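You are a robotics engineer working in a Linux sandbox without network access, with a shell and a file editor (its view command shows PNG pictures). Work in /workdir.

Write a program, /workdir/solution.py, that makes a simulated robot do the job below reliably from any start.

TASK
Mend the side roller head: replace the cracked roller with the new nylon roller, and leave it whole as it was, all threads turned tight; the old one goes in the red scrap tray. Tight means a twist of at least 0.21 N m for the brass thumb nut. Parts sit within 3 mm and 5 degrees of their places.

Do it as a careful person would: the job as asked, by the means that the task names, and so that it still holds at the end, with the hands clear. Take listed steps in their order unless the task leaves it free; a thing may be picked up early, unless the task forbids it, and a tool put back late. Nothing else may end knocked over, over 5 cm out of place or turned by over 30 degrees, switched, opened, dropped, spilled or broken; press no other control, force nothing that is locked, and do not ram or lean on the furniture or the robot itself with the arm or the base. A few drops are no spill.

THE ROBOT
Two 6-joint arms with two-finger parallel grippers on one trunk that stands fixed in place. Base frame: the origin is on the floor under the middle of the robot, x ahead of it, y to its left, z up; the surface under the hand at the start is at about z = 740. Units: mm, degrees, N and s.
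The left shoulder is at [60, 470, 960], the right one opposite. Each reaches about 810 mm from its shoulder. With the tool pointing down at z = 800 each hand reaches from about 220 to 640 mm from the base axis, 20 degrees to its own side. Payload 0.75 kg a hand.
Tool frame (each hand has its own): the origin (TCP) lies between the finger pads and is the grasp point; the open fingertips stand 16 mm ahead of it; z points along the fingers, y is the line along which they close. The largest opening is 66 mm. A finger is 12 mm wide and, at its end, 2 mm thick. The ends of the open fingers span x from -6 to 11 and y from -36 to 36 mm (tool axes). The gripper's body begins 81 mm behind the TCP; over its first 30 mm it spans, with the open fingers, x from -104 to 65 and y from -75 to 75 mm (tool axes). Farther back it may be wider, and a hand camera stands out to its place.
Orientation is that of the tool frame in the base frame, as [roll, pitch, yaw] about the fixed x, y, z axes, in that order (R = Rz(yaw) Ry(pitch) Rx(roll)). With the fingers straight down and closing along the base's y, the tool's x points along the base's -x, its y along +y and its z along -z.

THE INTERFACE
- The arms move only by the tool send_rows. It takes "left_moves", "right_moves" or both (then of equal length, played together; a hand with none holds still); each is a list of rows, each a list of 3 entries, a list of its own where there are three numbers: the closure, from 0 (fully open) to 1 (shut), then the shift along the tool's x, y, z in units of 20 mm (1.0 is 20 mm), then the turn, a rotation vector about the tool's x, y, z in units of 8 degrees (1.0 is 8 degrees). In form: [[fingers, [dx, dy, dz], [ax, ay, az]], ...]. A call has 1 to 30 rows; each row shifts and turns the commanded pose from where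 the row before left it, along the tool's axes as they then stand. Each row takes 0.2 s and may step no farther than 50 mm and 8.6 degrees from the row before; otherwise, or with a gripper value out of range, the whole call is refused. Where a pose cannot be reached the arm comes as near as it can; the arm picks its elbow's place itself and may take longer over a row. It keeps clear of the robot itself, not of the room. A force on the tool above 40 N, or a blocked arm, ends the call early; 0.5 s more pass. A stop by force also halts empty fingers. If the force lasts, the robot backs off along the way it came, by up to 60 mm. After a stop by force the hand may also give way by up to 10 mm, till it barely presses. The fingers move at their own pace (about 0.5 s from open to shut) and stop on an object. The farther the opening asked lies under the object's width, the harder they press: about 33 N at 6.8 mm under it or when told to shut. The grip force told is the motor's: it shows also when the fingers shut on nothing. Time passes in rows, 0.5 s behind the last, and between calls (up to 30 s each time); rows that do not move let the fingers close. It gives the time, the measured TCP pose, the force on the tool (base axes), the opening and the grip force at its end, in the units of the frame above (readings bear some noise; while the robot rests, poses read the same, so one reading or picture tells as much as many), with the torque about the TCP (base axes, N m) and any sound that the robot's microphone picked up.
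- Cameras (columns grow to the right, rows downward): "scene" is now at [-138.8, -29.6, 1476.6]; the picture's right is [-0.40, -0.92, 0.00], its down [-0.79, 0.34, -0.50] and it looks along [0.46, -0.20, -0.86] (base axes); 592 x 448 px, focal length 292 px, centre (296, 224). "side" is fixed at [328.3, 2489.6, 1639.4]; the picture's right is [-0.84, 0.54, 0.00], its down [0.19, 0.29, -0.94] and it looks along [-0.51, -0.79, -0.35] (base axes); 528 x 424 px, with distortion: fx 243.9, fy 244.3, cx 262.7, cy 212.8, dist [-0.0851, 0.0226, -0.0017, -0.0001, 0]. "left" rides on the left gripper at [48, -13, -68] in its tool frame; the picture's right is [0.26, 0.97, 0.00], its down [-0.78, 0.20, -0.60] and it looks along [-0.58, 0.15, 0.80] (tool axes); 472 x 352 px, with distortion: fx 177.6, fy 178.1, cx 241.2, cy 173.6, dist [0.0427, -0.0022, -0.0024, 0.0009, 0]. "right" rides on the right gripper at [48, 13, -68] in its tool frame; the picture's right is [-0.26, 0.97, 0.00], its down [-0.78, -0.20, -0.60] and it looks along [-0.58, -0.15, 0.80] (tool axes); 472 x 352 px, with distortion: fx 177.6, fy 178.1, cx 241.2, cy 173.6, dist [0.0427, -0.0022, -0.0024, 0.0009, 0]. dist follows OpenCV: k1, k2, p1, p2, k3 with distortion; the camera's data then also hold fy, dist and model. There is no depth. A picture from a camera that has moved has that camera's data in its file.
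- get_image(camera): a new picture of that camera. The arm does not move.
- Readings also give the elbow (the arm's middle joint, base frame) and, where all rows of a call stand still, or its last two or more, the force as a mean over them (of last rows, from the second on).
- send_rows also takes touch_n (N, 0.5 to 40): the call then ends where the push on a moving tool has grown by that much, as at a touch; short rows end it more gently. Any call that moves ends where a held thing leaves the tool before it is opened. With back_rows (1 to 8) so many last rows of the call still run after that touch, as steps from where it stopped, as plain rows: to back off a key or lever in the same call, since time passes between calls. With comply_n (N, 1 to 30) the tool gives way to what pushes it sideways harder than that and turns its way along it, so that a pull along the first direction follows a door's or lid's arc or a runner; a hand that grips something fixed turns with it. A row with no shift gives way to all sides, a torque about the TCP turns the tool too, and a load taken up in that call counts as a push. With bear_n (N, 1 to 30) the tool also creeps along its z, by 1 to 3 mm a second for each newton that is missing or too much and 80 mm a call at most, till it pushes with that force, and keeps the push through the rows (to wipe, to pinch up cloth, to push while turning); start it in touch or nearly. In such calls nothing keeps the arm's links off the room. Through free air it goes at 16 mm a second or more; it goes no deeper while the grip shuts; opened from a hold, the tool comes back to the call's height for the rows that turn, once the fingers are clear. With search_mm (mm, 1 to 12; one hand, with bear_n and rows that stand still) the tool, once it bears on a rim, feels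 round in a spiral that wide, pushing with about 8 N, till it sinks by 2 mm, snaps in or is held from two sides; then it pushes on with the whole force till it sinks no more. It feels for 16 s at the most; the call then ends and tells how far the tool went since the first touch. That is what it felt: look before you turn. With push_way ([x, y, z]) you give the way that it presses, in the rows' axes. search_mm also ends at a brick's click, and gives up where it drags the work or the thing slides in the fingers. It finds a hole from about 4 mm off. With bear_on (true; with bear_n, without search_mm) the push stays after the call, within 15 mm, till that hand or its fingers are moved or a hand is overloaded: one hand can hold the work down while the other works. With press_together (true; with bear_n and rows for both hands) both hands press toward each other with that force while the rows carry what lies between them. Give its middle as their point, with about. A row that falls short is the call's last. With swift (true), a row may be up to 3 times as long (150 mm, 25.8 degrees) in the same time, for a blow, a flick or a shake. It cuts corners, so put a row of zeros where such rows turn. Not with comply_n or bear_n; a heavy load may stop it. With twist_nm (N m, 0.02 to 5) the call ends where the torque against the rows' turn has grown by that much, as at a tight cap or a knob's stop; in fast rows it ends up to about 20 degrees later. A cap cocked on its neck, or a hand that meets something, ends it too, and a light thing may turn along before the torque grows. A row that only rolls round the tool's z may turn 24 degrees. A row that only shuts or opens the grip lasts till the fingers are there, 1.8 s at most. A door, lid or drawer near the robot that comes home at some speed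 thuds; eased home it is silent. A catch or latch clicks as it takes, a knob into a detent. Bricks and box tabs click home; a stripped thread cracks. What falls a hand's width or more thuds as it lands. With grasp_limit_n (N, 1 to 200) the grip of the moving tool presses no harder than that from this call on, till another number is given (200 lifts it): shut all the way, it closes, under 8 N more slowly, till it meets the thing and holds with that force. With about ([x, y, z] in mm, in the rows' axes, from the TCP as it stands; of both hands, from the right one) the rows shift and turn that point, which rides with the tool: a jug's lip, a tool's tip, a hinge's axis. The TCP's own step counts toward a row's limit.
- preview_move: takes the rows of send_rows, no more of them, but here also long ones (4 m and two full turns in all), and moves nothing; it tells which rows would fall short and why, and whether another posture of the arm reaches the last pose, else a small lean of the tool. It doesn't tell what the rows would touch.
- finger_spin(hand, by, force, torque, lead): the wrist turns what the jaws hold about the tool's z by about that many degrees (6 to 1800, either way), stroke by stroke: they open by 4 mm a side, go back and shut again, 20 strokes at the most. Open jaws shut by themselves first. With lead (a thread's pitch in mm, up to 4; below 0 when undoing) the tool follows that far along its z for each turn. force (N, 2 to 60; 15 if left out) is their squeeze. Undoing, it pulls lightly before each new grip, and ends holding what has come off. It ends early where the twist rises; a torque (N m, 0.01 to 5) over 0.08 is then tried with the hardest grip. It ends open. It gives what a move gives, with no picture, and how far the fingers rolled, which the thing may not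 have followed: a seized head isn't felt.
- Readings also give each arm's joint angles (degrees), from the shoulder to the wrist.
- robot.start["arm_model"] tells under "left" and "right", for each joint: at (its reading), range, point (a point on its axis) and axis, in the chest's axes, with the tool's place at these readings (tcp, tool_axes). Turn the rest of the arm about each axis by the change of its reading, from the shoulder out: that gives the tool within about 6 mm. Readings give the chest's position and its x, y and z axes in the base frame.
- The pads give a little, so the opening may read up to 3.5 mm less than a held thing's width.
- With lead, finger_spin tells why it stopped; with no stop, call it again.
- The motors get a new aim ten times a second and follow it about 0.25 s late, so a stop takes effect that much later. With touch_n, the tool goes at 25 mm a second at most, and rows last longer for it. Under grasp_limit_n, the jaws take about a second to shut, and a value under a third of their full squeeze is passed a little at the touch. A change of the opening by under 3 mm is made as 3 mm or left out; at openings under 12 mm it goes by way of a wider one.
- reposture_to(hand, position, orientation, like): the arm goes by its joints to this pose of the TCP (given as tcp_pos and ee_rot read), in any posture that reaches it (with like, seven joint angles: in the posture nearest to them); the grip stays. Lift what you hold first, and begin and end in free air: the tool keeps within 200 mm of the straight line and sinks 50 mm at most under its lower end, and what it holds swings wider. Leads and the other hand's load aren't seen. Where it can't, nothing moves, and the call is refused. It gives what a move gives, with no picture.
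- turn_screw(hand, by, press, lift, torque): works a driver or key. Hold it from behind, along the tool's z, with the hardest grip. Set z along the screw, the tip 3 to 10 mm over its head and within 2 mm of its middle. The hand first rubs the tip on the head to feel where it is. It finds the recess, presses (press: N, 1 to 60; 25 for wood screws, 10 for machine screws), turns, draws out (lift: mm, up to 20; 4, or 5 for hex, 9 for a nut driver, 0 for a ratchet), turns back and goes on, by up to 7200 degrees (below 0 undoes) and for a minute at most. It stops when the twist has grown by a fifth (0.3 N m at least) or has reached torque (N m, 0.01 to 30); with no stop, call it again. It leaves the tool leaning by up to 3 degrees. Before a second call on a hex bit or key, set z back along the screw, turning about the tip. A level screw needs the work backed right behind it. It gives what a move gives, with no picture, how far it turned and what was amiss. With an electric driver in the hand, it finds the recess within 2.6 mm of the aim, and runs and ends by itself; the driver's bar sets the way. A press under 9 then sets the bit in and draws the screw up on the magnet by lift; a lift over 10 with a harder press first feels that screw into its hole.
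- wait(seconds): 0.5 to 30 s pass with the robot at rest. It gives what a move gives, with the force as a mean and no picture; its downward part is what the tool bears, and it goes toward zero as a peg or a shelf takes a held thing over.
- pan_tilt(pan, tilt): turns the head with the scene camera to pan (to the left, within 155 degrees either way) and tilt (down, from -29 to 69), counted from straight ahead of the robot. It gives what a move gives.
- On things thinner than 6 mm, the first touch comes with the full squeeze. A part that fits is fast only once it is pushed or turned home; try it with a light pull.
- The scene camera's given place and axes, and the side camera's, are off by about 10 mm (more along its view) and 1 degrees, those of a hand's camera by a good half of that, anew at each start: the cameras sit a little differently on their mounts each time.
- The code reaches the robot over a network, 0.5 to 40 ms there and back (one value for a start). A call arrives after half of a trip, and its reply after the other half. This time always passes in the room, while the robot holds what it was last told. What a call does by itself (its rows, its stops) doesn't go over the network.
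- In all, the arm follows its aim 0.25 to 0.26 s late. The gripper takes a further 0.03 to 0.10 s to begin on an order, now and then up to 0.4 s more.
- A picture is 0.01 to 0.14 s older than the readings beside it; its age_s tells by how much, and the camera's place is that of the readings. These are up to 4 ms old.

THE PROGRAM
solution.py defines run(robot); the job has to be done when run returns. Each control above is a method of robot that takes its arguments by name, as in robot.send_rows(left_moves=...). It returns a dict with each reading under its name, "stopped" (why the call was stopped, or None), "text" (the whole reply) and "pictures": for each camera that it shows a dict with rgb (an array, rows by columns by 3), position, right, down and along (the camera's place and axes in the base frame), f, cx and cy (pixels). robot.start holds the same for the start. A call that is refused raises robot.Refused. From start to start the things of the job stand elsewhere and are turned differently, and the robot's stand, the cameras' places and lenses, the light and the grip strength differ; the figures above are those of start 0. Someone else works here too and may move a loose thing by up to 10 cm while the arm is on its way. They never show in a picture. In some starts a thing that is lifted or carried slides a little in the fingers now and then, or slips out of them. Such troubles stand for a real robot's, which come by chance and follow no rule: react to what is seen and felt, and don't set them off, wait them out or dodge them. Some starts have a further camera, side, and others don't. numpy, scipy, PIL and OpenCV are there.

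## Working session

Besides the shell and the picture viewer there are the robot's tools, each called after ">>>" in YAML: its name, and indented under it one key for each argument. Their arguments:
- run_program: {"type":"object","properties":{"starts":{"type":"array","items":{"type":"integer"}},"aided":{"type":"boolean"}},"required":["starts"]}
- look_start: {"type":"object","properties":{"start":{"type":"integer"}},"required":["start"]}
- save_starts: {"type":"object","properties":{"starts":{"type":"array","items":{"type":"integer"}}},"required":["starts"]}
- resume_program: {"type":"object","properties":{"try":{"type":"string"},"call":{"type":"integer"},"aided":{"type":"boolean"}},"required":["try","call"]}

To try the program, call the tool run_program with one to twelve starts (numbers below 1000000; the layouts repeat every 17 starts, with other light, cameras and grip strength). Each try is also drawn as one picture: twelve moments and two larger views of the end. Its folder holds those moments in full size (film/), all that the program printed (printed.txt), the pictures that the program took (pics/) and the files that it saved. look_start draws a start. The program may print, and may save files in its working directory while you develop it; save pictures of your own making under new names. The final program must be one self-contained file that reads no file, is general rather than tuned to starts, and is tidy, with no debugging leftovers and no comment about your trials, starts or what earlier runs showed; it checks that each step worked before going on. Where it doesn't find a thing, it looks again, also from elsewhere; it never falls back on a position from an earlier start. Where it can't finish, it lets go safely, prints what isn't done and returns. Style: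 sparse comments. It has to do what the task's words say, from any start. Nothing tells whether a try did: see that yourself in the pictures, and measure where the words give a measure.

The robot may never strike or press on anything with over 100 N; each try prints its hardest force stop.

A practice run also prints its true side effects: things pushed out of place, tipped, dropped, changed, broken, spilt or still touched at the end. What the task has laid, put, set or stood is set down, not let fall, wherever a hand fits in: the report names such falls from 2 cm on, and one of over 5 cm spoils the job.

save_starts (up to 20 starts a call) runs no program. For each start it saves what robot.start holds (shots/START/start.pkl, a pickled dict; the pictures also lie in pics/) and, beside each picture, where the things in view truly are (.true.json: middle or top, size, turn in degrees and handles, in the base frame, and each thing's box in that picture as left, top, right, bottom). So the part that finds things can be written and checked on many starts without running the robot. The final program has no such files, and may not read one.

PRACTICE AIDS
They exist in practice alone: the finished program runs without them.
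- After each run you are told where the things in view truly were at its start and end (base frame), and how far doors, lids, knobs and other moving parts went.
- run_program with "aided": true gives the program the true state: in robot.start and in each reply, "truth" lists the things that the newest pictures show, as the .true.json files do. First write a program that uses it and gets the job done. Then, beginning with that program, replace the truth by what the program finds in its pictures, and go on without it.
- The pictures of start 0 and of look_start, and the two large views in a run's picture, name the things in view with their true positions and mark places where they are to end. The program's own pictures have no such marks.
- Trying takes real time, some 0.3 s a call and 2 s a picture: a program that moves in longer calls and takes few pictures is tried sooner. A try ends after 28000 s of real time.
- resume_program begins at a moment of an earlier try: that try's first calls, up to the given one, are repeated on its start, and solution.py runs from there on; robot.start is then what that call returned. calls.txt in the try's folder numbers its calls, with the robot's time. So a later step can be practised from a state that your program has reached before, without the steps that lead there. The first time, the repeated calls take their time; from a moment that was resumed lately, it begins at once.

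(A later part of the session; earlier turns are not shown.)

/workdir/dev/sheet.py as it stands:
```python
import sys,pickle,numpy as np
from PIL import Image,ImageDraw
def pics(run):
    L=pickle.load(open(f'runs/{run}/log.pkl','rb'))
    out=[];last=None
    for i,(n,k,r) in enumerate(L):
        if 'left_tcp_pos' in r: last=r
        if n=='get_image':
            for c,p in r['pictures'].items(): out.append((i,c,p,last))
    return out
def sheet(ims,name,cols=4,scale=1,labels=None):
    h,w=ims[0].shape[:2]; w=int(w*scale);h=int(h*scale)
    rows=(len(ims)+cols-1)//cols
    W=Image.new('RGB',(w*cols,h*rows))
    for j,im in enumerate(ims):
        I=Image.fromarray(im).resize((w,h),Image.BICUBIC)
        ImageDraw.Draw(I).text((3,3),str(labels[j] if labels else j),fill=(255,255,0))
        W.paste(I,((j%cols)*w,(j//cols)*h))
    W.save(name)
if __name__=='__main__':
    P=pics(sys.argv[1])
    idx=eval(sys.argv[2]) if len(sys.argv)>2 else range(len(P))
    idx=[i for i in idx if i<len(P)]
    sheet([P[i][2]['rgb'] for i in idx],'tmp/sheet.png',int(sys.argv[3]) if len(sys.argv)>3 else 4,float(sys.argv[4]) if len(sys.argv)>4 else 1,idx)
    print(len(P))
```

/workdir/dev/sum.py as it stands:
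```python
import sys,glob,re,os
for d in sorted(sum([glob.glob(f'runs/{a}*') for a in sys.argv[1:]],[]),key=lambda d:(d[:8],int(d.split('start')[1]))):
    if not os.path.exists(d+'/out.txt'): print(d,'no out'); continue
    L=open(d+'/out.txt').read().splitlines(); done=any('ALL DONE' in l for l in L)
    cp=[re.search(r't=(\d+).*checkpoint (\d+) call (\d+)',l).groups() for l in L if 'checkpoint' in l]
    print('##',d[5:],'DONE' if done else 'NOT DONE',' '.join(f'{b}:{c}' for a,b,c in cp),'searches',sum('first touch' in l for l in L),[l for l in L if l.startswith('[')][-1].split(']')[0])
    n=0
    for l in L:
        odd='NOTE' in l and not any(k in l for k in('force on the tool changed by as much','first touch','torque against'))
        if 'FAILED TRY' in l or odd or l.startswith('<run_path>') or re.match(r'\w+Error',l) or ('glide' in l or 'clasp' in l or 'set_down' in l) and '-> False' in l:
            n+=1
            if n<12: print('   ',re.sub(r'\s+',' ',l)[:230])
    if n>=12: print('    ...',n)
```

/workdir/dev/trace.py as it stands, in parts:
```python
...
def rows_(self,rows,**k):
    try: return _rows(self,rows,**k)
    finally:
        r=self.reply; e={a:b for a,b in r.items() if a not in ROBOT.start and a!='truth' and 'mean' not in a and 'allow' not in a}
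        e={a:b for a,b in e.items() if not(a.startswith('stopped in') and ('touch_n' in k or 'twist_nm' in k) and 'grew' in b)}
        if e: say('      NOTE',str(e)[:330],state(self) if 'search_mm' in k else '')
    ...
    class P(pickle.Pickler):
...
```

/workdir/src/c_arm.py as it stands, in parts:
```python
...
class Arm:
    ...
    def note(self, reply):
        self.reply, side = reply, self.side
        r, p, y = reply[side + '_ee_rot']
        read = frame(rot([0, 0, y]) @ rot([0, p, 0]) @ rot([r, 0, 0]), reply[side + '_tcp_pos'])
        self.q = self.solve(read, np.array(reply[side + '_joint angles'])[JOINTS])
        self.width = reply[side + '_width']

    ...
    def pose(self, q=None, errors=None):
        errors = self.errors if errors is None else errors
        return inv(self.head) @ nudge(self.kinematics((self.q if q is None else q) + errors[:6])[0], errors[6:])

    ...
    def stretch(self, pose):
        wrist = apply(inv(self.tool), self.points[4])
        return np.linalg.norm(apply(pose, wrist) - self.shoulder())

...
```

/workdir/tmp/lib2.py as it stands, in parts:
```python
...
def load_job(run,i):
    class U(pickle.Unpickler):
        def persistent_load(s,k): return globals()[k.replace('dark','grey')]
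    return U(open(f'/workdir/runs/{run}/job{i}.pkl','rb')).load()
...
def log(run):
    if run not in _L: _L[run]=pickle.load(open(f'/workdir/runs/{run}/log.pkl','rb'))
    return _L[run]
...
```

>>> run_program:
  starts: [1,2,5,6,7,9]
  aided: true

```text
start 1: the program ran to its end; ended at 547 s after 336 calls; force stops 3, the hardest at 58 N; side effects: none; picture: runs/021_start1/film.png
truly, at the start (base frame, mm): nylon roller middle [450.0, 15.0, 784.0], turned -90.0 degrees; steel roller middle [450.0, 15.0, 818.0], turned -90.0 degrees; nylon roller middle [576.0, 161.0, 760.0], turned 5.0 degrees; nylon roller middle [450.0, -155.0, 784.0], turned -90.0 degrees; steel roller middle [450.0, -155.0, 818.0], turned -90.0 degrees; tie bar middle [450.0, -70.0, 839.0], turned -90.0 degrees; brass thumb nut middle [450.0, 15.0, 853.0], turned -90.0 degrees; brass thumb nut middle [450.0, -155.0, 853.0], turned -90.0 degrees; cracked roller middle [450.0, -70.0, 784.0], turned -90.0 degrees; former scrap top [465.0, -345.0, 744.0], turned -90.0 degrees; hose spigot middle [433.0, 336.0, 765.0], turned -90.0 degrees; red scrap tray middle [465.0, -345.0, 755.0], turned -90.0 degrees
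truly, at the end (base frame, mm): nylon roller middle [450.0, 15.0, 784.0], turned -90.0 degrees; steel roller middle [450.0, 15.0, 818.0], turned -90.0 degrees; nylon roller middle [450.0, -70.0, 784.0], turned -56.0 degrees; steel roller middle [450.0, -70.0, 818.0], turned -90.0 degrees; nylon roller middle [450.0, -155.0, 784.0], turned -90.0 degrees; tie bar middle [373.0, -415.0, 746.0], turned -90.0 degrees; brass thumb nut middle [336.0, 148.0, 748.0], turned -129.0 degrees; brass thumb nut middle [322.0, -189.0, 748.0], turned 79.0 degrees; cracked roller middle [460.0, -345.0, 764.0], turned -119.0 degrees; former scrap top [465.0, -345.0, 744.0], turned -90.0 degrees; red scrap tray middle [465.0, -345.0, 755.0], turned -90.0 degrees; hose spigot middle [433.0, 336.0, 765.0], turned -90.0 degrees
^^^^^^^^^
  File "solution.py", line 1389, in g
    try: r=f(self,*a,**k)
           ~^^^^^^^^^^^^^
  File "solution.py", line 947, in plan_pick
    raise Failed(f'the {part.name} lies where the {arm.side} hand cannot take it')
<run_path>.Failed: the tie bar lies where the right hand cannot take it

start 2: the program ran to its end; ended at 844 s after 440 calls; force stops 0; side effects: none; picture: runs/021_start2/film.png
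truly, at the start (base frame, mm): nylon roller middle [500.0, -35.0, 784.0], turned -90.0 degrees; steel roller middle [500.0, -35.0, 818.0], turned -90.0 degrees; nylon roller middle [403.0, 45.0, 760.0], turned -115.0 degrees; steel roller middle [500.0, -120.0, 818.0], turned -90.0 degrees; nylon roller middle [500.0, -205.0, 784.0], turned -90.0 degrees; steel roller middle [500.0, -205.0, 818.0], turned -90.0 degrees; tie bar middle [500.0, -120.0, 839.0], turned -90.0 degrees; brass thumb nut middle [500.0, -35.0, 853.0], turned -90.0 degrees; cracked roller middle [500.0, -120.0, 784.0], turned -90.0 degrees; former scrap top [515.0, -395.0, 744.0], turned -90.0 degrees; red scrap tray middle [515.0, -395.0, 755.0], turned -90.0 degrees
truly, at the end (base frame, mm): nylon roller middle [500.0, -35.0, 784.0], turned -90.0 degrees; steel roller middle [500.0, -35.0, 818.0], turned -90.0 degrees; nylon roller middle [500.0, -120.0, 784.0], turned -132.0 degrees; steel roller middle [500.0, -120.0, 818.0], turned -96.0 degrees; nylon roller middle [500.0, -205.0, 784.0], turned -90.0 degrees; steel roller middle [500.0, -205.0, 818.0], turned -90.0 degrees; tie bar middle [500.0, -121.0, 839.0], turned -90.0 degrees; brass thumb nut middle [500.0, -35.0, 853.0], turned 7.0 degrees; brass thumb nut middle [500.0, -205.0, 853.0], turned -176.0 degrees; cracked roller middle [513.0, -397.0, 764.0], turned -123.0 degrees; former scrap top [515.0, -395.0, 744.0], turned -90.0 degrees; drain plug middle [493.0, 358.0, 765.0], turned -90.0 degrees; hose spigot middle [483.0, 286.0, 765.0], turned -90.0 degrees; red scrap tray middle [515.0, -395.0, 755.0], turned -90.0 degrees; black thumb nut middle [560.0, 358.0, 756.0], turned 90.0 degrees; black thumb nut middle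 [560.0, 286.0, 756.0], turned 90.0 degrees

start 5: the program ran to its end; ended at 721 s after 431 calls; force stops 0; side effects: none; picture: runs/021_start5/film.png
truly, at the start (base frame, mm): nylon roller middle [450.0, -85.0, 784.0], turned -90.0 degrees; steel roller middle [450.0, -85.0, 818.0], turned -90.0 degrees; nylon roller middle [338.0, 68.0, 760.0], turned -166.0 degrees; steel roller middle [450.0, -170.0, 818.0], turned -90.0 degrees; nylon roller middle [450.0, -255.0, 784.0], turned -90.0 degrees; steel roller middle [450.0, -255.0, 818.0], turned -90.0 degrees; tie bar middle [450.0, -170.0, 839.0], turned -90.0 degrees; brass thumb nut middle [450.0, -85.0, 853.0], turned -90.0 degrees; brass thumb nut middle [450.0, -255.0, 853.0], turned -90.0 degrees; cracked roller middle [450.0, -170.0, 784.0], turned -90.0 degrees; former scrap top [465.0, -445.0, 744.0], turned -90.0 degrees; red scrap tray middle [465.0, -445.0, 755.0], turned -90.0 degrees; hose spigot middle [433.0, 236.0, 765.0], turned -90.0 degrees; drain plug middle [443.0, 308.0, 765.0], turned -90.0 degrees
truly, at the end (base frame, mm): nylon roller middle [450.0, -85.0, 784.0], turned -90.0 degrees; steel roller middle [450.0, -85.0, 818.0], turned -90.0 degrees; nylon roller middle [450.0, -170.0, 784.0], turned 171.0 degrees; steel roller middle [450.0, -170.0, 818.0], turned -97.0 degrees; nylon roller middle [450.0, -255.0, 784.0], turned -90.0 degrees; steel roller middle [450.0, -255.0, 818.0], turned -90.0 degrees; tie bar middle [451.0, -169.0, 839.0], turned -90.0 degrees; brass thumb nut middle [450.0, -85.0, 853.0], turned 160.0 degrees; brass thumb nut middle [450.0, -255.0, 853.0], turned 149.0 degrees; cracked roller middle [465.0, -445.0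, 764.0], turned -133.0 degrees; former scrap top [465.0, -445.0, 744.0], turned -90.0 degrees; hose spigot middle [433.0, 236.0, 765.0], turned -90.0 degrees; red scrap tray middle [465.0, -445.0, 755.0], turned -90.0 degrees; black thumb nut middle [510.0, 308.0, 756.0], turned 90.0 degrees; black thumb nut middle [510.0, 236.0, 756.0], turned 90.0 degrees; float ball middle [573.0, 308.0, 769.0], turned 90.0 degrees

start 6: the program ran to its end; ended at 556 s after 337 calls; force stops 0; side effects: none; picture: runs/021_start6/film.png
truly, at the start (base frame, mm): nylon roller middle [450.0, 15.0, 784.0], turned -90.0 degrees; steel roller middle [450.0, 15.0, 818.0], turned -90.0 degrees; nylon roller middle [617.0, 103.0, 760.0], turned 130.0 degrees; steel roller middle [450.0, -70.0, 818.0], turned -90.0 degrees; nylon roller middle [450.0, -155.0, 784.0], turned -90.0 degrees; steel roller middle [450.0, -155.0, 818.0], turned -90.0 degrees; tie bar middle [450.0, -70.0, 839.0], turned -90.0 degrees; brass thumb nut middle [450.0, 15.0, 853.0], turned -90.0 degrees; brass thumb nut middle [450.0, -155.0, 853.0], turned -90.0 degrees; cracked roller middle [450.0, -70.0, 784.0], turned -90.0 degrees; former scrap top [465.0, -345.0, 744.0], turned -90.0 degrees; red scrap tray middle [465.0, -345.0, 755.0], turned -90.0 degrees; hose spigot middle [433.0, 336.0, 765.0], turned -90.0 degrees; drain plug middle [443.0, 408.0, 765.0], turned -90.0 degrees; vent cap middle [573.0, 336.0, 757.0], turned 90.0 degrees
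truly, at the end (base frame, mm): nylon roller middle [450.0, 15.0, 784.0], turned -90.0 degrees; steel roller middle [450.0, 15.0, 818.0], turned -90.0 degrees; nylon roller middle [450.0, -70.0, 784.0], turned 62.0 degrees; steel roller middle [450.0, -70.0, 818.0], turned -90.0 degrees; nylon roller middle [450.0, -155.0, 784.0], turned -90.0 degrees; steel roller middle [450.0, -155.0, 818.0], turned -90.0 degrees; tie bar middle [269.0, -290.0, 746.0], turned -90.0 degrees; brass thumb nut middle [354.0, 148.0, 748.0], turned 168.0 degrees; brass thumb nut middle [321.0, -192.0, 748.0], turned 9.0 degrees; cracked roller middle [456.0, -345.0, 764.0], turned -118.0 degrees; former scrap top [465.0, -345.0, 744.0], turned -90.0 degrees; red scrap tray middle [465.0, -345.0, 755.0], turned -90.0 degrees
^^^^^^^^^
  File "solution.py", line 1389, in g
    try: r=f(self,*a,**k)
           ~^^^^^^^^^^^^^
  File "solution.py", line 947, in plan_pick
    raise Failed(f'the {part.name} lies where the {arm.side} hand cannot take it')
<run_path>.Failed: the tie bar lies where the right hand cannot take it

start 7: the program ran to its end; ended at 979 s after 507 calls; force stops 6, the hardest at 51 N; side effects: none; picture: runs/021_start7/film.png
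truly, at the start (base frame, mm): nylon roller middle [500.0, 15.0, 784.0], turned -90.0 degrees; steel roller middle [500.0, 15.0, 818.0], turned -90.0 degrees; nylon roller middle [378.0, 53.0, 760.0], turned 25.0 degrees; steel roller middle [500.0, -70.0, 818.0], turned -90.0 degrees; nylon roller middle [500.0, -155.0, 784.0], turned -90.0 degrees; steel roller middle [500.0, -155.0, 818.0], turned -90.0 degrees; tie bar middle [500.0, -70.0, 839.0], turned -90.0 degrees; brass thumb nut middle [500.0, 15.0, 853.0], turned -90.0 degrees; brass thumb nut middle [500.0, -155.0, 853.0], turned -90.0 degrees; cracked roller middle [500.0, -70.0, 784.0], turned -90.0 degrees; former scrap top [515.0, -345.0, 744.0], turned -90.0 degrees
truly, at the end (base frame, mm): nylon roller middle [500.0, 15.0, 784.0], turned -90.0 degrees; steel roller middle [500.0, 15.0, 818.0], turned -92.0 degrees; nylon roller middle [500.0, -70.0, 784.0], turned 9.0 degrees; steel roller middle [500.0, -70.0, 818.0], turned -93.0 degrees; nylon roller middle [500.0, -155.0, 784.0], turned -90.0 degrees; steel roller middle [500.0, -155.0, 818.0], turned -90.0 degrees; tie bar middle [500.0, -71.0, 839.0], turned -90.0 degrees; brass thumb nut middle [500.0, 15.0, 854.0], turned 115.0 degrees; brass thumb nut middle [500.0, -155.0, 853.0], turned 112.0 degrees; cracked roller middle [516.0, -343.0, 764.0], turned -118.0 degrees; former scrap top [515.0, -345.0, 744.0], turned -90.0 degrees; black thumb nut middle [560.0, 336.0, 756.0], turned 90.0 degrees; red scrap tray middle [515.0, -345.0, 755.0], turned -90.0 degrees; roller leaflet middle [847.0, 19.0, 873.0], turned -88.0 degrees
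^^^^^^^^^^^^^^^^^^^^^^^^^^^^^^^^^^^^
  File "solution.py", line 1389, in g
    try: r=f(self,*a,**k)
           ~^^^^^^^^^^^^^
  File "solution.py", line 1145, in stroke
    raise Failed(f'the fingers find no hold on the {nut.name}')
<run_path>.Failed: the fingers find no hold on the left thumb nut

start 9: the program ran to its end; ended at 584 s after 371 calls; force stops 0; side effects: none; picture: runs/021_start9/film.png
truly, at the start (base frame, mm): nylon roller middle [450.0, 65.0, 784.0], turned -90.0 degrees; steel roller middle [450.0, 65.0, 818.0], turned -90.0 degrees; nylon roller middle [483.0, 229.0, 760.0], turned -70.0 degrees; steel roller middle [450.0, -20.0, 818.0], turned -90.0 degrees; nylon roller middle [450.0, -105.0, 784.0], turned -90.0 degrees; steel roller middle [450.0, -105.0, 818.0], turned -90.0 degrees; tie bar middle [450.0, -20.0, 839.0], turned -90.0 degrees; brass thumb nut middle [450.0, 65.0, 853.0], turned -90.0 degrees; brass thumb nut middle [450.0, -105.0, 853.0], turned -90.0 degrees; cracked roller middle [450.0, -20.0, 784.0], turned -90.0 degrees; former scrap top [465.0, -295.0, 744.0], turned -90.0 degrees; red scrap tray middle [465.0, -295.0, 755.0], turned -90.0 degrees; roller leaflet middle [663.0, 23.0, 873.0], turned -86.0 degrees
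truly, at the end (base frame, mm): nylon roller middle [450.0, 65.0, 784.0], turned -90.0 degrees; steel roller middle [450.0, 65.0, 818.0], turned -90.0 degrees; nylon roller middle [450.0, -20.0, 784.0], turned -142.0 degrees; steel roller middle [450.0, -20.0, 818.0], turned -87.0 degrees; nylon roller middle [450.0, -105.0, 784.0], turned -90.0 degrees; steel roller middle [450.0, -105.0, 818.0], turned -90.0 degrees; tie bar middle [450.0, -19.0, 839.0], turned -90.0 degrees; brass thumb nut middle [450.0, 65.0, 853.0], turned 84.0 degrees; brass thumb nut middle [450.0, -105.0, 853.0], turned 136.0 degrees; cracked roller middle [465.0, -295.0, 764.0], turned -114.0 degrees; former scrap top [465.0, -295.0, 744.0], turned -90.0 degrees; hose spigot middle [433.0, 386.0, 765.0], turned -90.0 degrees; drain plug middle [443.0, 458.0, 765.0], turned -90.0 degrees; red scrap tray middle [465.0, -295.0, 755.0], turned -90.0 degrees; black thumb nut middle [510.0, 386.0, 756.0], turned 90.0 degrees; black thumb nut middle [510.0, 458.0, 756.0], turned 90.0 degrees
```

```bash
cd /workdir; python dev/sum.py 021
```

```text
## 021_start1 NOT DONE 0:0 1:24 2:40 3:113 4:162 5:183 6:204 7:224 8:277 9:306 searches 4 [336 t=547 r=463
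    [53 t=64 r=51] NOTE {'stops so far': '1, the hardest at 40 N', 'stopped in row 8 (left hand)': 'the force on the tool passed its limit at 40 N (the readings are from after the stop); the commanded pose is now the measured one'} 
    [54 t=65 r=53] NOTE {'stops so far': '2, the hardest at 40 N', 'stopped in row 2 (left hand)': 'the force on the tool passed its limit at 40 N (the readings are from after the stop); the commanded pose is now the measured one'} 
    [55 t=69 r=55] NOTE {'stops so far': '2, the hardest at 40 N'} 
    [55 t=69 r=55] FAILED TRY: the fingers find no hold on the left thumb nut
    [56 t=70 r=56] NOTE {'stops so far': '2, the hardest at 40 N'} 
    [57 t=71 r=56] NOTE {'stops so far': '2, the hardest at 40 N'} 
    [58 t=72 r=57] NOTE {'stops so far': '2, the hardest at 40 N'} 
    [59 t=78 r=60] NOTE {'stops so far': '2, the hardest at 40 N'} 
    [60 t=79 r=61] NOTE {'stops so far': '2, the hardest at 40 N'} 
    [62 t=80 r=62] NOTE {'stops so far': '2, the hardest at 40 N'} 
    [64 t=81 r=63] NOTE {'stops so far': '2, the hardest at 40 N'} 
    ... 219
## 021_start2 DONE 0:0 1:29 2:29 3:103 4:147 5:168 6:187 7:209 8:234 9:262 10:286 11:346 12:439 searches 0 [440 t=844 r=687
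## 021_start5 DONE 0:0 1:24 2:24 3:63 4:146 5:166 6:186 7:208 8:255 9:281 10:309 11:369 12:430 searches 2 [431 t=721 r=590
    [116 t=238 r=182] NOTE {'stopped in row 3 (right hand)': 'the held thing left the tool; the commanded pose is now the measured one'} 
    [116 t=238 r=182] FAILED TRY: the right thumb nut has slipped out of the fingers
## 021_start6 NOT DONE 0:0 1:24 2:40 3:79 4:168 5:189 6:208 7:231 8:281 9:307 searches 2 [337 t=556 r=458
    [140 t=280 r=211] FAILED TRY: the right thumb nut does not come off
    [314 t=523 r=438] FAILED TRY: the tie bar lies where the right hand cannot take it
    [319 t=542 r=448] FAILED TRY: the tie bar lies where the right hand cannot take it
    [324 t=546 r=450] FAILED TRY: the tie bar lies where the right hand cannot take it
    [329 t=550 r=454] FAILED TRY: the tie bar lies where the right hand cannot take it
    [334 t=553 r=456] FAILED TRY: the tie bar lies where the right hand cannot take it
    <run_path>.Failed: the tie bar lies where the right hand cannot take it
## 021_start7 NOT DONE 0:0 1:24 2:24 3:134 4:171 5:190 6:210 7:232 8:261 9:286 10:312 11:368 searches 1 [507 t=979 r=801
    [63 t=148 r=137] NOTE {'stops so far': 1, 'stopped in row 9 (left hand)': 'the arm was blocked; the commanded pose is now the measured one'} 
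    [63 t=148 r=137] FAILED TRY: the fingers find no hold on the left thumb nut
    [64 t=149 r=138] NOTE {'stops so far': 1} 
    [65 t=151 r=141] NOTE {'left hand out of reach, approached as far as the arm can': "row 1 (row 1: the arm can't take that pose from this posture; short by 0.0 mm and 3.0 degrees)", 'stops so far': 1} 
    [66 t=152 r=141] NOTE {'stops so far': 1} 
    [67 t=153 r=142] NOTE {'stops so far': 1} 
    [68 t=154 r=142] NOTE {'stops so far': 1} 
    [70 t=156 r=144] NOTE {'stops so far': 1} 
    [72 t=157 r=145] NOTE {'stops so far': 1} 
    [73 t=158 r=145] NOTE {'stops so far': 1} 
    [74 t=158 r=146] NOTE {'stops so far': 1} 
    ... 377
## 021_start9 DONE 0:0 1:24 2:40 3:80 4:118 5:138 6:156 7:177 8:204 9:230 10:252 11:311 12:370 searches 1 [371 t=584 r=462
```

```bash
cd /workdir; sed -i "s/and 'allow' not in a}/and 'allow' not in a and 'so far' not in a}/" dev/trace.py; for d in runs/021_*; do sed -i "/NOTE {'stops so far': [^}]*}\s*$/{/stopped in\|out of reach/!d}" $d/out.txt; done
cat > dev/t.sh <<'E'
#!/bin/bash
# t.sh run from to [width]: trace lines between two calls
awk -v a=$2 -v b=$3 '/^\[/{n=substr($1,2)+0} n>=a&&n<=b' runs/$1/out.txt | sed -E "s/ r=[0-9]+\]/]/; s/the force on the tool changed by as much as was asked[^}]*/touch/; s/; the commanded pose[^}]*//; s/ +/ /g; s/\[ /[/g; s/ \]/]/g" | cut -c1-${4:-200}
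E
chmod +x dev/t.sh; python dev/sum.py 021_start1 021_start7; dev/t.sh 021_start1 44 56;  dev/t.sh 021_start7 50 66; dev/t.sh 021_start7 385 425
```

```text
## 021_start1 NOT DONE 0:0 1:24 2:40 3:113 4:162 5:183 6:204 7:224 8:277 9:306 searches 4 [336 t=547 r=463
    [53 t=64 r=51] NOTE {'stops so far': '1, the hardest at 40 N', 'stopped in row 8 (left hand)': 'the force on the tool passed its limit at 40 N (the readings are from after the stop); the commanded pose is now the measured one'} 
    [54 t=65 r=53] NOTE {'stops so far': '2, the hardest at 40 N', 'stopped in row 2 (left hand)': 'the force on the tool passed its limit at 40 N (the readings are from after the stop); the commanded pose is now the measured one'} 
    [55 t=69 r=55] FAILED TRY: the fingers find no hold on the left thumb nut
    [71 t=90 r=69] NOTE {'stops so far': '3, the hardest at 58 N', 'stopped in row 2 (left hand)': 'the force on the tool passed its limit at 58 N (the readings are from after the stop); the commanded pose is now the measured one'} 
    [72 t=93 r=71] FAILED TRY: the fingers find no hold on the left thumb nut
    [313 t=517 r=445] FAILED TRY: the tie bar lies where the right hand cannot take it
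    [318 t=533 r=453] FAILED TRY: the tie bar lies where the right hand cannot take it
    [323 t=536 r=456] FAILED TRY: the tie bar lies where the right hand cannot take it
    [328 t=540 r=459] FAILED TRY: the tie bar lies where the right hand cannot take it
    [333 t=544 r=461] FAILED TRY: the tie bar lies where the right hand cannot take it
    <run_path>.Failed: the tie bar lies where the right hand cannot take it
## 021_start7 NOT DONE 0:0 1:24 2:24 3:134 4:171 5:190 6:210 7:232 8:261 9:286 10:312 11:368 searches 1 [507 t=979 r=801
    [63 t=148 r=137] NOTE {'stops so far': 1, 'stopped in row 9 (left hand)': 'the arm was blocked; the commanded pose is now the measured one'} 
    [63 t=148 r=137] FAILED TRY: the fingers find no hold on the left thumb nut
    [65 t=151 r=141] NOTE {'left hand out of reach, approached as far as the arm can': "row 1 (row 1: the arm can't take that pose from this posture; short by 0.0 mm and 3.0 degrees)", 'stops so far': 1} 
    [415 t=792 r=648] NOTE {'stops so far': '2, the hardest at 48 N', 'stopped in row 1 (left hand)': 'the force on the tool passed its limit at 48 N (the readings are from after the stop); the commanded pose is now the measured one'}
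    [415 t=792 r=648] FAILED TRY: the fingers find no hold on the left thumb nut
    [438 t=842 r=688] NOTE {'stops so far': '3, the hardest at 48 N', 'stopped in row 1 (left hand)': 'the force on the tool passed its limit at 47 N (the readings are from after the stop); the commanded pose is now the measured one'}
    [438 t=842 r=688] FAILED TRY: the fingers find no hold on the left thumb nut
    [455 t=867 r=706] NOTE {'stops so far': '4, the hardest at 48 N', 'stopped in row 1 (left hand)': 'the force on the tool passed its limit at 46 N (the readings are from after the stop); the commanded pose is now the measured one'}
    [455 t=867 r=706] FAILED TRY: the fingers find no hold on the left thumb nut
    [456 t=867 r=707] NOTE {'stops so far': '5, the hardest at 48 N', 'stopped in row 1 (left hand)': 'the force on the tool passed its limit at 40 N (the readings are from after the stop); the commanded pose is now the measured one'}
    [477 t=914 r=743] NOTE {'stops so far': '6, the hardest at 48 N', 'stopped in row 11 (left hand)': 'the arm was blocked; the commanded pose is now the measured one'} 
    ... 16
[45 t=55] observe L -> view head q0.89 n532 x[-0.6 -0.5 0.1 -0. 0. -0.]
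[52 t=61] glide [-0.7 85.8 127.9] -> True tcp[-1. 85.1 126.9] w48.8 F[1.8, -2.4, 1.2] tw-0.02
[52 t=61] reach_for L left thumb nut [-0.7 85.8 127.9] 121.00 -> None tcp[-1. 85.1 126.9] w48.8 F[1.8, -2.4, 1.2] tw-0.02
[53 t=64] NOTE {'stops so far': '1, the hardest at 40 N', 'stopped in row 8 (left hand)': 'the force on the tool passed its limit at 40 N (the readings are from after the stop)} 
[54 t=65] NOTE {'stops so far': '2, the hardest at 40 N', 'stopped in row 2 (left hand)': 'the force on the tool passed its limit at 40 N (the readings are from after the stop)} 
[55 t=69] stroke L left thumb nut 160 -160 RAISED Failed the fingers find no hold on the left thumb nut
[55 t=69] unscrew L left thumb nut RAISED Failed the fingers find no hold on the left thumb nut
[55 t=69] FAILED TRY: the fingers find no hold on the left thumb nut
[51 t=102] stroke L left thumb nut 45 -45 -> False tcp[-3.8 85.1 126.] w28.4 F[-6.4, 7.5, 0.3] tw0.07
[53 t=110] stroke L left thumb nut 45 -45 -> False tcp[-3.7 85.1 129.5] w28.4 F[-5.0, 6.2, 0.7] tw0.07
[55 t=118] stroke L left thumb nut 45 -45 -> False tcp[-3.6 85.2 128.6] w28.4 F[-5.0, 6.9, 0.9] tw0.06
[57 t=125] stroke L left thumb nut 45 -45 -> False tcp[-4. 85.2 128.3] w28.4 F[-2.8, 4.3, -1.0] tw0.04
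[59 t=132] stroke L left thumb nut 45 -45 -> False tcp[-4.5 85. 131.3] w28.4 F[-5.8, 7.2, 0.1] tw0.12
[61 t=141] stroke L left thumb nut 45 -45 -> False tcp[-2.4 85. 129.5] w28.4 F[-5.0, 6.9, 6.2] tw0.03
[63 t=148] NOTE {'stops so far': 1, 'stopped in row 9 (left hand)': 'the arm was blocked} 
[63 t=148] stroke L left thumb nut 45 -45 RAISED Failed the fingers find no hold on the left thumb nut
[63 t=148] unscrew L left thumb nut RAISED Failed the fingers find no hold on the left thumb nut
[63 t=148] FAILED TRY: the fingers find no hold on the left thumb nut
[65 t=151] NOTE {'left hand out of reach, approached as far as the arm can': "row 1 (row 1: the arm can't take that pose from this posture; short by 0.0 mm and 3.0 degrees)", 'stops so far': 1} 
[66 t=152] regain -> None
[388 t=728] glide [-3.2 88.1 140.6] 4 -> True tcp[-3.5 88.3 142.2] w28.1 load[-0.5 85.6 120.6] tilt[0.9 0.7] F[2.5, -2.3, -0.6] tw0.03
[389 t=730] NOTE {'stops so far': 1, 'stopped in row 4 (left hand)': "touch} 
[389 t=730] lower L [0. 85. 112.] -> 1.06 tcp[-3.1 88.3 134.7] w28.1 load[-0.1 85.4 113.1] tilt[0.5 0.5] F[-1.0, 3.1, 0.5] tw-0.05
[389 t=730] slip_on L left thumb nut 112.00 -> None tcp[-3.1 88.3 134.7] w28.1 load[-0.1 85.4 113.1] tilt[0.5 0.5] F[-1.0, 3.1, 0.5] tw-0.05
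[390 t=731] let_go L [0. 85. 112.] True -> None tcp[-3.3 88. 134.8] w49.2 F[-3.8, 4.1, -1.2] tw-0.00
[394 t=734] observe L -> view head q0.78 n884 x[-0.2 0.3 0. 0.1 0. 0.]
[396 t=736] observe L -> view head q0.79 n790 x[-0.2 0. 0. 0. 0. 0.]
[401 t=741] glide [-2.5 87.6 134.3] -> True tcp[-1.8 86.9 134.1] w49.2 F[0.5, -2.0, 1.4] tw-0.01
[401 t=741] reach_for L left thumb nut [-2.5 87.6 134.3] 128.00 -> None tcp[-1.8 86.9 134.1] w49.2 F[0.5, -2.0, 1.4] tw-0.01
[403 t=747] stroke L left thumb nut -45 45 -> False tcp[0.2 89.9 133.2] w29.0 F[-8.2, 7.0, 2.5] tw-0.01
[405 t=755] stroke L left thumb nut -45 45 -> False tcp[0.4 88.4 133.] w29.0 F[-7.1, 6.3, 1.6] tw-0.01
[407 t=763] stroke L left thumb nut -45 45 -> False tcp[0.4 89.5 130.9] w28.7 F[-6.8, 6.7, 0.1] tw-0.06
[409 t=771] stroke L left thumb nut -45 45 -> False tcp[0.2 88.7 133.] w28.7 F[-5.6, 5.5, 0.5] tw-0.01
[411 t=779] stroke L left thumb nut -45 45 -> False tcp[0.2 88.5 132.2] w28.4 F[-6.4, 3.6, 0.1] tw0.00
[413 t=787] stroke L left thumb nut -45 45 -> False tcp[0.5 88.4 132.7] w28.4 F[-7.9, 7.4, 5.9] tw0.00
[415 t=792] NOTE {'stops so far': '2, the hardest at 48 N', 'stopped in row 1 (left hand)': 'the force on the tool passed its limit at 48 N (the readings are from after the stop)} 
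[415 t=792] stroke L left thumb nut -45 45 RAISED Failed the fingers find no hold on the left thumb nut
[415 t=792] screw_down L left thumb nut RAISED Failed the fingers find no hold on the left thumb nut
[415 t=792] FAILED TRY: the fingers find no hold on the left thumb nut
[418 t=797] regain -> None
[421 t=800] observe L -> view head q0.78 n872 x[-0. 0.2 0.3 0. 0.1 -0.]
[423 t=801] observe L -> view head q0.75 n805 x[-0.3 -0.1 -0.2 0. 0.1 -0.]
```

```bash
cd /workdir; cat > tmp/raw.py <<'E'
exec(open('/workdir/tmp/lib2.py').read())
np.set_printoptions(precision=1)
run,step,side,a,b=sys.argv[1],int(sys.argv[2]),sys.argv[3],int(sys.argv[4]),int(sys.argv[5])
j=load_job(run,step); arm=getattr(j,side); L=log(run)
for i in range(a,b+1):
    n,k,r=L[i]
    if n!='send_rows' or side+'_moves' not in k: continue
    arm.note(r); P=arm.pose(); m=k[side+'_moves']
    print(i,f"t{r['time_s']:.1f} n{len(m)} c{m[0][0]:.2f}",P[:3,3],'z',(P[:2,2]*57.3),arm.q,'F',r[side+'_ft_force'],'w',r[side+'_width'],'str%.0f'%arm.stretch(P),[x[:14] for x in r if x.startswith('stopped in') or 'reach' in x])
E
python tmp/raw.py 021_start1 3 left 46 110;  python tmp/raw.py 021_start7 3 left 34 64
```

```text
46 t55.4 n1 c0.26 [ -0.7  85.3 149.9] z [ 3.6 -4.6] [50.8 55.1 33.9 -3.7 84.3  0.1] F [1.4, -1.9, 1.1] w 48.8 str594 []
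47 t56.5 n2 c0.26 [ -0.6  85.  146.5] z [ 3.7 -4.7] [50.8 55.1 34.7 -3.7 83.5  0.2] F [1.4, -1.5, 1.3] w 48.8 str594 []
48 t57.4 n2 c0.26 [ -1.6  86.3 137.4] z [ 3.4 -4.4] [50.8 55.1 36.5 -3.7 82.1  0.2] F [2.3, -2.7, 0.9] w 48.8 str592 []
49 t58.3 n2 c0.26 [ -0.7  86.5 130.1] z [ 3.8 -4.5] [50.8 54.9 38.1 -3.9 80.3  0.1] F [1.1, -3.7, 0.4] w 48.8 str590 []
50 t59.3 n2 c0.26 [ -0.8  85.6 129.8] z [ 3.8 -4.6] [50.8 55.  38.  -3.9 80.2  0.1] F [1.1, -1.5, 0.2] w 48.8 str590 []
51 t60.4 n2 c0.26 [ -0.4  84.8 129.1] z [ 4.  -4.8] [50.9 55.  38.2 -3.9 79.7  0.2] F [1.7, -2.4, 1.0] w 48.8 str590 []
52 t61.4 n2 c0.26 [ -1.3  84.7 126.6] z [ 3.9 -4.8] [50.9 55.  38.7 -3.8 79.4  0.3] F [1.8, -2.4, 1.2] w 48.8 str589 []
53 t63.8 n8 c0.36 [-31.5  75.  121.7] z [ 0.8 -3.3] [  53.3   54.7   40.    -2.6   81.3 -144.9] F [-3.5, 5.0, -1.0] w 44.5 str587 ['stopped in row']
54 t65.0 n2 c0.36 [-33.6  77.5 121.1] z [ 0.4 -2.4] [  53.4   54.9   39.8   -2.8   82.4 -152.1] F [-1.5, 3.2, 2.5] w 42.1 str588 ['stopped in row']
55 t68.8 n15 c0.73 [-34.2  76.4 120.4] z [ 0.4 -2.6] [ 53.5  54.9  39.9  -2.7  82.1 167.1] F [2.7, -4.8, -0.1] w 17.9 str587 []
56 t69.9 n3 c0.73 [-34.2  76.5 120.3] z [ 0.4 -2.5] [ 53.5  54.9  39.9  -2.7  82.  167.3] F [2.6, -4.0, 0.2] w 17.9 str587 []
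57 t71.0 n2 c0.24 [-46.6  68.4 120.8] z [-0.1 -2.5] [ 54.8  54.9  39.8  -2.4  82.5 167.7] F [-5.1, 3.1, -1.6] w 49.5 str588 []
58 t72.3 n4 c0.24 [-39.7  82.  151.7] z [-0.2 -1.8] [ 53.6  52.4  38.7  -2.7  86.7 167.8] F [-0.5, -0.9, -1.5] w 49.9 str589 []
59 t77.9 n25 c0.24 [ -9.8  97.9 190.6] z [ 4.  -4.7] [50.8 48.3 39.3 -3.9 85.5  0.4] F [-1.2, 0.1, -1.4] w 49.9 str588 []
60 t78.8 n2 c0.26 [ -9.7  97.9 191.1] z [ 4.  -4.7] [50.8 48.3 39.1 -3.9 85.6  0.4] F [-0.4, 0.9, -2.2] w 49.9 str588 []
62 t80.3 n4 c0.26 [  0.5  86.  157. ] z [ 4.3 -5.2] [50.7 53.8 35.3 -3.9 83.4  0. ] F [-4.7, 6.3, -1.4] w 49.9 str593 []
64 t81.4 n2 c0.26 [ -0.6  85.7 148.3] z [ 3.4 -4.4] [50.8 55.5 33.5 -3.7 84.6  0.1] F [-4.6, 5.5, -1.6] w 49.9 str595 []
65 t82.4 n2 c0.26 [  0.7  84.5 147.3] z [ 3.7 -4.7] [50.7 55.7 33.4 -3.7 84.2  0.1] F [-0.7, 0.1, 1.5] w 49.9 str595 []
66 t83.3 n2 c0.26 [  0.2  85.1 139.8] z [ 3.5 -4.6] [50.7 55.7 34.9 -3.7 82.9  0. ] F [2.3, -2.5, 0.4] w 49.9 str593 []
67 t84.2 n2 c0.26 [ -0.4  85.4 134.3] z [ 3.4 -4.5] [50.7 55.6 36.  -3.6 81.9  0.2] F [3.0, -1.7, 1.8] w 49.9 str592 []
68 t85.2 n2 c0.26 [  0.2  84.7 132.3] z [ 3.5 -4.7] [50.7 55.7 36.1 -3.6 81.5  0.1] F [-0.7, 0.8, 1.0] w 49.9 str592 []
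69 t86.1 n2 c0.26 [ -0.3  85.2 126.2] z [ 3.5 -4.7] [50.7 55.6 37.7 -3.6 80.1  0.2] F [1.0, -1.7, 1.6] w 49.9 str590 []
70 t88.6 n8 c0.36 [-32.3  78.1 118.6] z [-0.  -2.1] [  53.3   55.8   38.5   -2.7   83.2 -152. ] F [-25.6, 21.1, 15.1] w 44.1 str589 []
71 t89.5 n2 c0.36 [-32.6  79.3 118.8] z [-0.3 -1.8] [  53.2   55.9   38.2   -2.7   83.8 -152.6] F [-1.4, 2.6, 1.9] w 42.5 str590 ['stopped in row']
72 t93.3 n15 c0.73 [-34.9  76.8 117.7] z [-0.2 -2. ] [ 53.5  55.9  38.5  -2.5  83.3 166.7] F [-1.3, 1.6, -1.0] w 18.3 str589 []
73 t94.4 n3 c0.73 [-34.9  76.8 117.8] z [-0.2 -2. ] [ 53.5  55.9  38.5  -2.6  83.4 166.9] F [-1.4, 2.5, -0.2] w 18.3 str589 []
74 t95.5 n2 c0.24 [-47.4  68.3 119.1] z [-0.7 -2. ] [ 54.8  55.9  38.3  -2.2  83.8 167. ] F [-6.9, 2.6, -0.9] w 49.9 str589 []
75 t96.9 n4 c0.24 [-38.4  84.6 154.4] z [-0.4 -1.9] [ 53.3  51.8  39.2  -2.5  86.7 166.9] F [4.4, -7.7, 0.0] w 50.3 str588 []
76 t102.2 n24 c0.24 [-11.   98.9 184.7] z [ 3.4 -4.1] [50.8 48.7 39.5 -3.9 85.6  0.5] F [-0.5, -0.1, -2.2] w 50.3 str588 []
77 t103.2 n2 c0.26 [-10.8  98.7 185.2] z [ 3.5 -4.1] [50.8 48.7 39.4 -3.9 85.6  0.5] F [0.0, 0.7, -1.9] w 50.3 str588 []
79 t104.6 n4 c0.26 [ -0.2  86.  159.1] z [ 3.9 -4.7] [50.8 54.6 33.3 -3.9 85.2  0.1] F [-5.2, 5.0, -0.4] w 50.3 str595 []
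81 t105.7 n2 c0.26 [  0.1  84.8 149.6] z [ 4.1 -5.1] [50.8 54.4 35.5 -3.8 82.7  0. ] F [0.7, -0.9, 1.7] w 50.3 str593 []
82 t106.6 n2 c0.26 [ -1.2  86.6 141.7] z [ 3.7 -4.7] [50.8 54.4 36.9 -3.7 82.   0.4] F [-4.4, 5.2, -0.4] w 50.3 str591 []
83 t107.6 n2 c0.26 [ -0.7  85.9 140.6] z [ 3.8 -4.8] [50.8 54.5 36.9 -3.7 81.6  0.5] F [-0.2, 0.0, 1.3] w 50.3 str591 []
84 t108.5 n2 c0.26 [ -0.7  85.9 134.1] z [ 3.9 -4.8] [50.8 54.6 38.  -3.8 80.4 -0. ] F [0.6, -0.7, 1.0] w 50.3 str590 []
85 t109.4 n2 c0.26 [ -0.5  85.7 131.3] z [ 3.9 -4.9] [50.8 54.6 38.5 -3.8 79.8  0. ] F [0.6, -1.4, 1.3] w 50.3 str589 []
86 t110.4 n2 c0.26 [ -0.7  86.1 126.9] z [ 3.8 -4.8] [50.8 54.7 39.1 -3.7 79.2  0.3] F [-0.8, 1.0, 0.6] w 50.3 str588 []
87 t112.6 n8 c0.36 [ -1.2  86.6 122.3] z [ 3.6 -4.6] [  50.8   54.9   39.7   -3.7   78.6 -159.3] F [-1.7, 1.1, 2.9] w 42.1 str588 []
88 t113.3 n1 c0.36 [ -0.9  86.3 128.3] z [ 3.7 -4.6] [  50.8   54.9   38.6   -3.8   79.8 -160.1] F [-4.2, 4.7, -0.6] w 42.1 str589 []
89 t117.1 n15 c0.73 [ -1.6  86.2 129.4] z [ 3.6 -4.4] [ 50.8  55.   38.1  -3.8  80.3 158.9] F [-1.3, 0.8, -0.7] w 29.2 str590 []
90 t120.8 n15 c0.36 [ -0.2  85.6 131.7] z [ 3.8 -4.5] [  50.8   55.2   37.4   -4.    80.7 -158.9] F [-0.1, -0.9, 1.0] w 42.1 str591 []
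91 t124.5 n15 c0.73 [ -0.8  84.6 131.6] z [ 3.8 -4.6] [ 50.9  55.2  37.4  -3.9  80.6 160.3] F [0.5, -0.9, -0.2] w 28.5 str591 []
92 t128.3 n15 c0.36 [ -1.2  85.9 129.6] z [ 3.6 -4.5] [  50.8   55.1   37.9   -3.8   80.4 -158.4] F [1.4, -0.6, -0.5] w 42.1 str590 []
93 t132.0 n15 c0.73 [ -1.5  85.9 129.7] z [ 3.6 -4.3] [ 50.9  55.2  37.7  -3.9  80.6 160.7] F [-3.5, 5.2, -3.7] w 28.5 str590 []
94 t135.7 n15 c0.36 [ -0.8  85.2 131.6] z [ 3.7 -4.5] [  50.9   55.2   37.2   -3.9   80.8 -158.8] F [0.9, -1.1, -0.1] w 42.1 str591 []
95 t139.5 n15 c0.73 [ -1.1  85.3 131.5] z [ 3.7 -4.5] [ 50.9  55.1  37.6  -3.8  80.6 160.3] F [1.9, -3.0, 0.3] w 28.5 str590 []
96 t143.2 n15 c0.36 [ -1.1  86.1 131.2] z [ 3.7 -4.3] [  50.9   55.1   37.5   -4.    80.8 -158.5] F [4.6, -3.8, 0.2] w 42.1 str590 []
97 t146.9 n15 c0.73 [ -1.3  85.9 131.1] z [ 3.7 -4.3] [ 50.9  55.1  37.5  -3.9  80.8 160.5] F [0.8, -0.8, -2.5] w 28.5 str590 []
98 t150.7 n15 c0.36 [ -0.6  85.5 133.1] z [ 3.7 -4.4] [  50.9   55.2   37.    -4.    81.1 -158.7] F [3.0, -4.6, 0.9] w 42.1 str591 []
99 t154.4 n15 c0.73 [ -0.9  85.4 133.1] z [ 3.7 -4.5] [ 50.9  55.2  37.1  -3.9  81.1 160.1] F [2.5, -4.2, 0.9] w 28.5 str591 []
100 t158.4 n15 c0.36 [ -2.3  86.8 131.5] z [ 3.3 -4.2] [  50.8   55.1   37.6   -3.8   81.2 -158.7] F [-1.6, 1.9, -0.8] w 42.1 str590 []
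101 t159.2 n1 c0.36 [ -1.9  87.  131.7] z [ 3.5 -4.1] [  50.9   55.    37.6   -4.    81.1 -159.9] F [-1.9, 1.4, -1.2] w 42.1 str590 []
102 t162.9 n15 c0.73 [ -1.8  87.  135.1] z [ 3.4 -4.2] [ 50.8  54.9  37.2  -3.8  81.6 159.6] F [0.2, -1.6, 1.8] w 28.1 str591 []
103 t166.6 n15 c0.36 [ -0.4  85.9 135.4] z [ 3.8 -4.6] [  50.8   54.9   37.2   -3.9   81.1 -158.9] F [-3.3, 3.2, -0.4] w 42.1 str591 []
104 t169.0 n8 c0.73 [ -1.7  87.2 137.3] z [ 3.6 -4.3] [50.8 54.8 37.1 -3.9 81.8  0.3] F [-7.6, 7.9, 0.0] w 28.5 str591 []
105 t170.3 n4 c0.73 [ -0.6  86.3 146.7] z [ 3.8 -4.4] [50.8 54.8 35.1 -3.9 83.4  0.6] F [-3.0, 3.9, -1.7] w 28.5 str593 []
106 t171.2 n2 c0.73 [ -1.7  87.9 155.9] z [ 3.4 -4.1] [50.8 54.8 33.4 -4.  85.7  0.6] F [0.6, -0.8, -2.2] w 28.5 str595 []
108 t174.3 n12 c0.73 [-114.1  219.8   72.4] z [ 5.4 -5.4] [ 51.2  24.1 108.2  -5.1  39.4   2.1] F [1.0, 0.0, 0.7] w 28.5 str402 []
110 t175.8 n4 c0.73 [-118.2  222.7   37.4] z [ 4.6 -4.5] [ 51.3  28.7 109.   -5.2  35.2   1.7] F [-0.2, 0.6, 0.4] w 28.5 str399 []
34 t39.7 n8 c0.36 [ -0.9  89.2 128.6] z [ -0.4 -21.6] [ 41.1  56.4  37.6  15.9  72.6 -53.4] F [-4.9, 4.3, -0.6] w 41.9 str589 []
35 t43.3 n14 c0.73 [ -3.9  85.4 128.9] z [21.4 -0.7] [ 51.9  56.4  37.4 -19.2  72.5  53.7] F [-4.8, 6.8, 0.7] w 29.0 str590 []
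36 t47.0 n13 c0.36 [  0.5  90.1 125.8] z [ -0.5 -21.1] [ 41.   57.2  36.4  15.5  73.4 -53.4] F [-5.5, 4.6, -0.5] w 41.9 str591 []
37 t50.6 n14 c0.73 [ -4.5  85.4 125.9] z [21.  -0.2] [ 52.   57.3  36.2 -19.2  73.6  53.7] F [-7.3, 7.9, 2.0] w 29.0 str591 []
38 t55.0 n14 c0.36 [  0.2  88.2 121.7] z [ -0.3 -21.3] [ 41.2  57.4  36.9  15.6  72.4 -54.1] F [-5.2, 5.1, 0.7] w 41.9 str590 []
39 t58.5 n14 c0.73 [ -2.8  85.6 123.1] z [21.2 -0.7] [ 51.8  57.   37.4 -19.1  72.   53.6] F [-0.5, 3.3, -1.3] w 28.7 str590 []
40 t61.9 n13 c0.36 [ -2.3  90.4 124.4] z [ -0.9 -20.7] [ 41.2  57.1  36.9  15.4  73.5 -53. ] F [-5.6, 5.3, -0.2] w 41.9 str590 []
41 t65.5 n14 c0.73 [ -6.1  85.2 124.7] z [20.6 -0.2] [ 52.   57.4  36.2 -18.8  73.7  53.7] F [-7.9, 9.5, 0.8] w 28.4 str591 []
42 t69.1 n14 c0.36 [  0.7  88.4 125.4] z [ -0.1 -21.1] [ 41.3  57.3  36.3  15.2  72.9 -53.6] F [-6.2, 5.2, -0.5] w 42.2 str591 []
43 t72.8 n14 c0.73 [ -1.5  85.4 125.2] z [21.5 -0.7] [ 51.8  57.1  36.8 -19.3  72.4  53.7] F [-4.2, 5.4, 0.7] w 28.4 str590 []
44 t76.9 n14 c0.36 [ -2.8  88.1 122.8] z [ -0.6 -20.9] [ 41.4  57.1  37.1  15.4  72.8 -53.2] F [-5.4, 4.3, 0.5] w 42.2 str590 []
45 t80.5 n14 c0.73 [ -4.1  85.4 123.4] z [20.9 -0.6] [ 51.9  57.1  37.  -18.9  72.6  53.7] F [-1.4, 3.5, 0.4] w 28.4 str590 []
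46 t83.8 n14 c0.36 [ -1.   91.4 125.3] z [ -0.8 -20.6] [ 41.1  57.2  36.4  15.2  73.9 -53.5] F [-2.4, 1.8, -0.1] w 42.2 str591 []
47 t87.3 n14 c0.73 [ -6.   85.5 125.5] z [20.5 -0.4] [ 51.9  57.1  36.5 -18.5  73.5  53.6] F [-6.6, 8.7, 1.1] w 28.1 str591 []
48 t91.1 n14 c0.36 [  1.   87.2 126.8] z [  0.  -21.4] [ 41.3  57.3  36.2  15.4  72.8 -53.5] F [-6.2, 5.0, 0.1] w 42.2 str591 []
49 t94.6 n14 c0.73 [ -1.7  85.5 127. ] z [21.2 -0.7] [ 51.7  57.2  36.2 -19.   73.   53.3] F [-3.1, 4.0, -0.5] w 28.4 str591 []
50 t98.2 n13 c0.36 [ -1.2  89.4 125.1] z [ -0.4 -20.7] [ 41.4  57.2  36.4  15.   73.5 -53. ] F [-5.6, 4.8, -0.2] w 42.2 str591 []
51 t101.7 n14 c0.73 [ -4.5  85.4 125.6] z [20.8 -0.8] [ 51.8  56.7  37.3 -18.7  72.5  53.7] F [-6.4, 7.5, 0.3] w 28.4 str590 []
52 t105.9 n14 c0.36 [ -0.3  89.6 128.7] z [ -0.2 -21. ] [ 41.2  56.7  36.8  15.2  73.2 -53.3] F [-5.3, 4.1, 0.0] w 42.2 str590 []
53 t109.6 n14 c0.73 [ -4.3  85.3 129. ] z [20.9 -0.3] [ 51.9  57.2  35.8 -19.   73.9  53.5] F [-5.0, 6.2, 0.7] w 28.4 str592 []
54 t114.0 n14 c0.36 [  0.5  89.3 127.7] z [ -0.2 -21.1] [ 41.2  57.   36.4  15.3  73.2 -53.4] F [-6.1, 4.8, -0.4] w 42.2 str591 []
55 t117.6 n14 c0.73 [ -4.2  85.6 128.2] z [20.8 -0.6] [ 51.8  56.9  36.5 -18.7  73.3  53.2] F [-5.0, 6.9, 0.9] w 28.4 str591 []
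56 t121.3 n13 c0.36 [ -2.7  88.8 127.1] z [ -0.5 -20.7] [ 41.5  56.8  36.8  15.1  73.4 -52.9] F [-5.8, 5.1, -0.6] w 42.2 str590 []
57 t125.0 n14 c0.73 [ -4.7  85.6 127.9] z [20.8 -0.9] [ 51.8  56.4  37.5 -18.6  72.6  53.1] F [-2.8, 4.3, -1.0] w 28.4 str590 []
58 t128.9 n13 c0.36 [  0.4  90.6 130.7] z [  0.2 -21.1] [ 41.2  56.1  37.6  15.1  72.7 -53.3] F [-6.2, 5.1, -0.4] w 42.2 str589 []
59 t132.5 n14 c0.73 [ -5.1  85.3 130.8] z [20.8 -0.4] [ 51.9  56.9  36.  -18.8  74.   53.5] F [-5.8, 7.2, 0.1] w 28.4 str591 []
60 t137.2 n14 c0.36 [  0.1  88.9 128.7] z [ -0.6 -21. ] [ 41.2  57.6  35.1  15.4  74.3 -53.4] F [-4.9, 4.8, -0.4] w 42.2 str592 []
61 t140.8 n14 c0.73 [ -3.   85.3 129. ] z [21.2 -0.5] [ 51.9  57.2  35.9 -19.1  73.5  53.5] F [-5.0, 6.9, 6.2] w 28.4 str591 []
62 t145.2 n14 c0.36 [ -2.9  91.8 117.1] z [ -1.1 -20.3] [ 41.2  57.5  37.4  15.2  73.1 -53.1] F [-5.7, 3.7, -0.6] w 42.2 str590 []
63 t147.7 n14 c0.73 [ -3.  100.6 117.6] z [ 12.7 -13.7] [ 45.6  48.8  53.7  -1.   58.7 -17.1] F [-3.1, 5.8, -0.2] w 36.0 str564 ['stopped in row']
64 t148.8 n3 c0.73 [ -3.  100.7 117.4] z [ 12.7 -13.7] [ 45.5  48.8  53.7  -1.   58.7 -17.1] F [-2.5, 3.9, 0.1] w 35.6 str564 []
```

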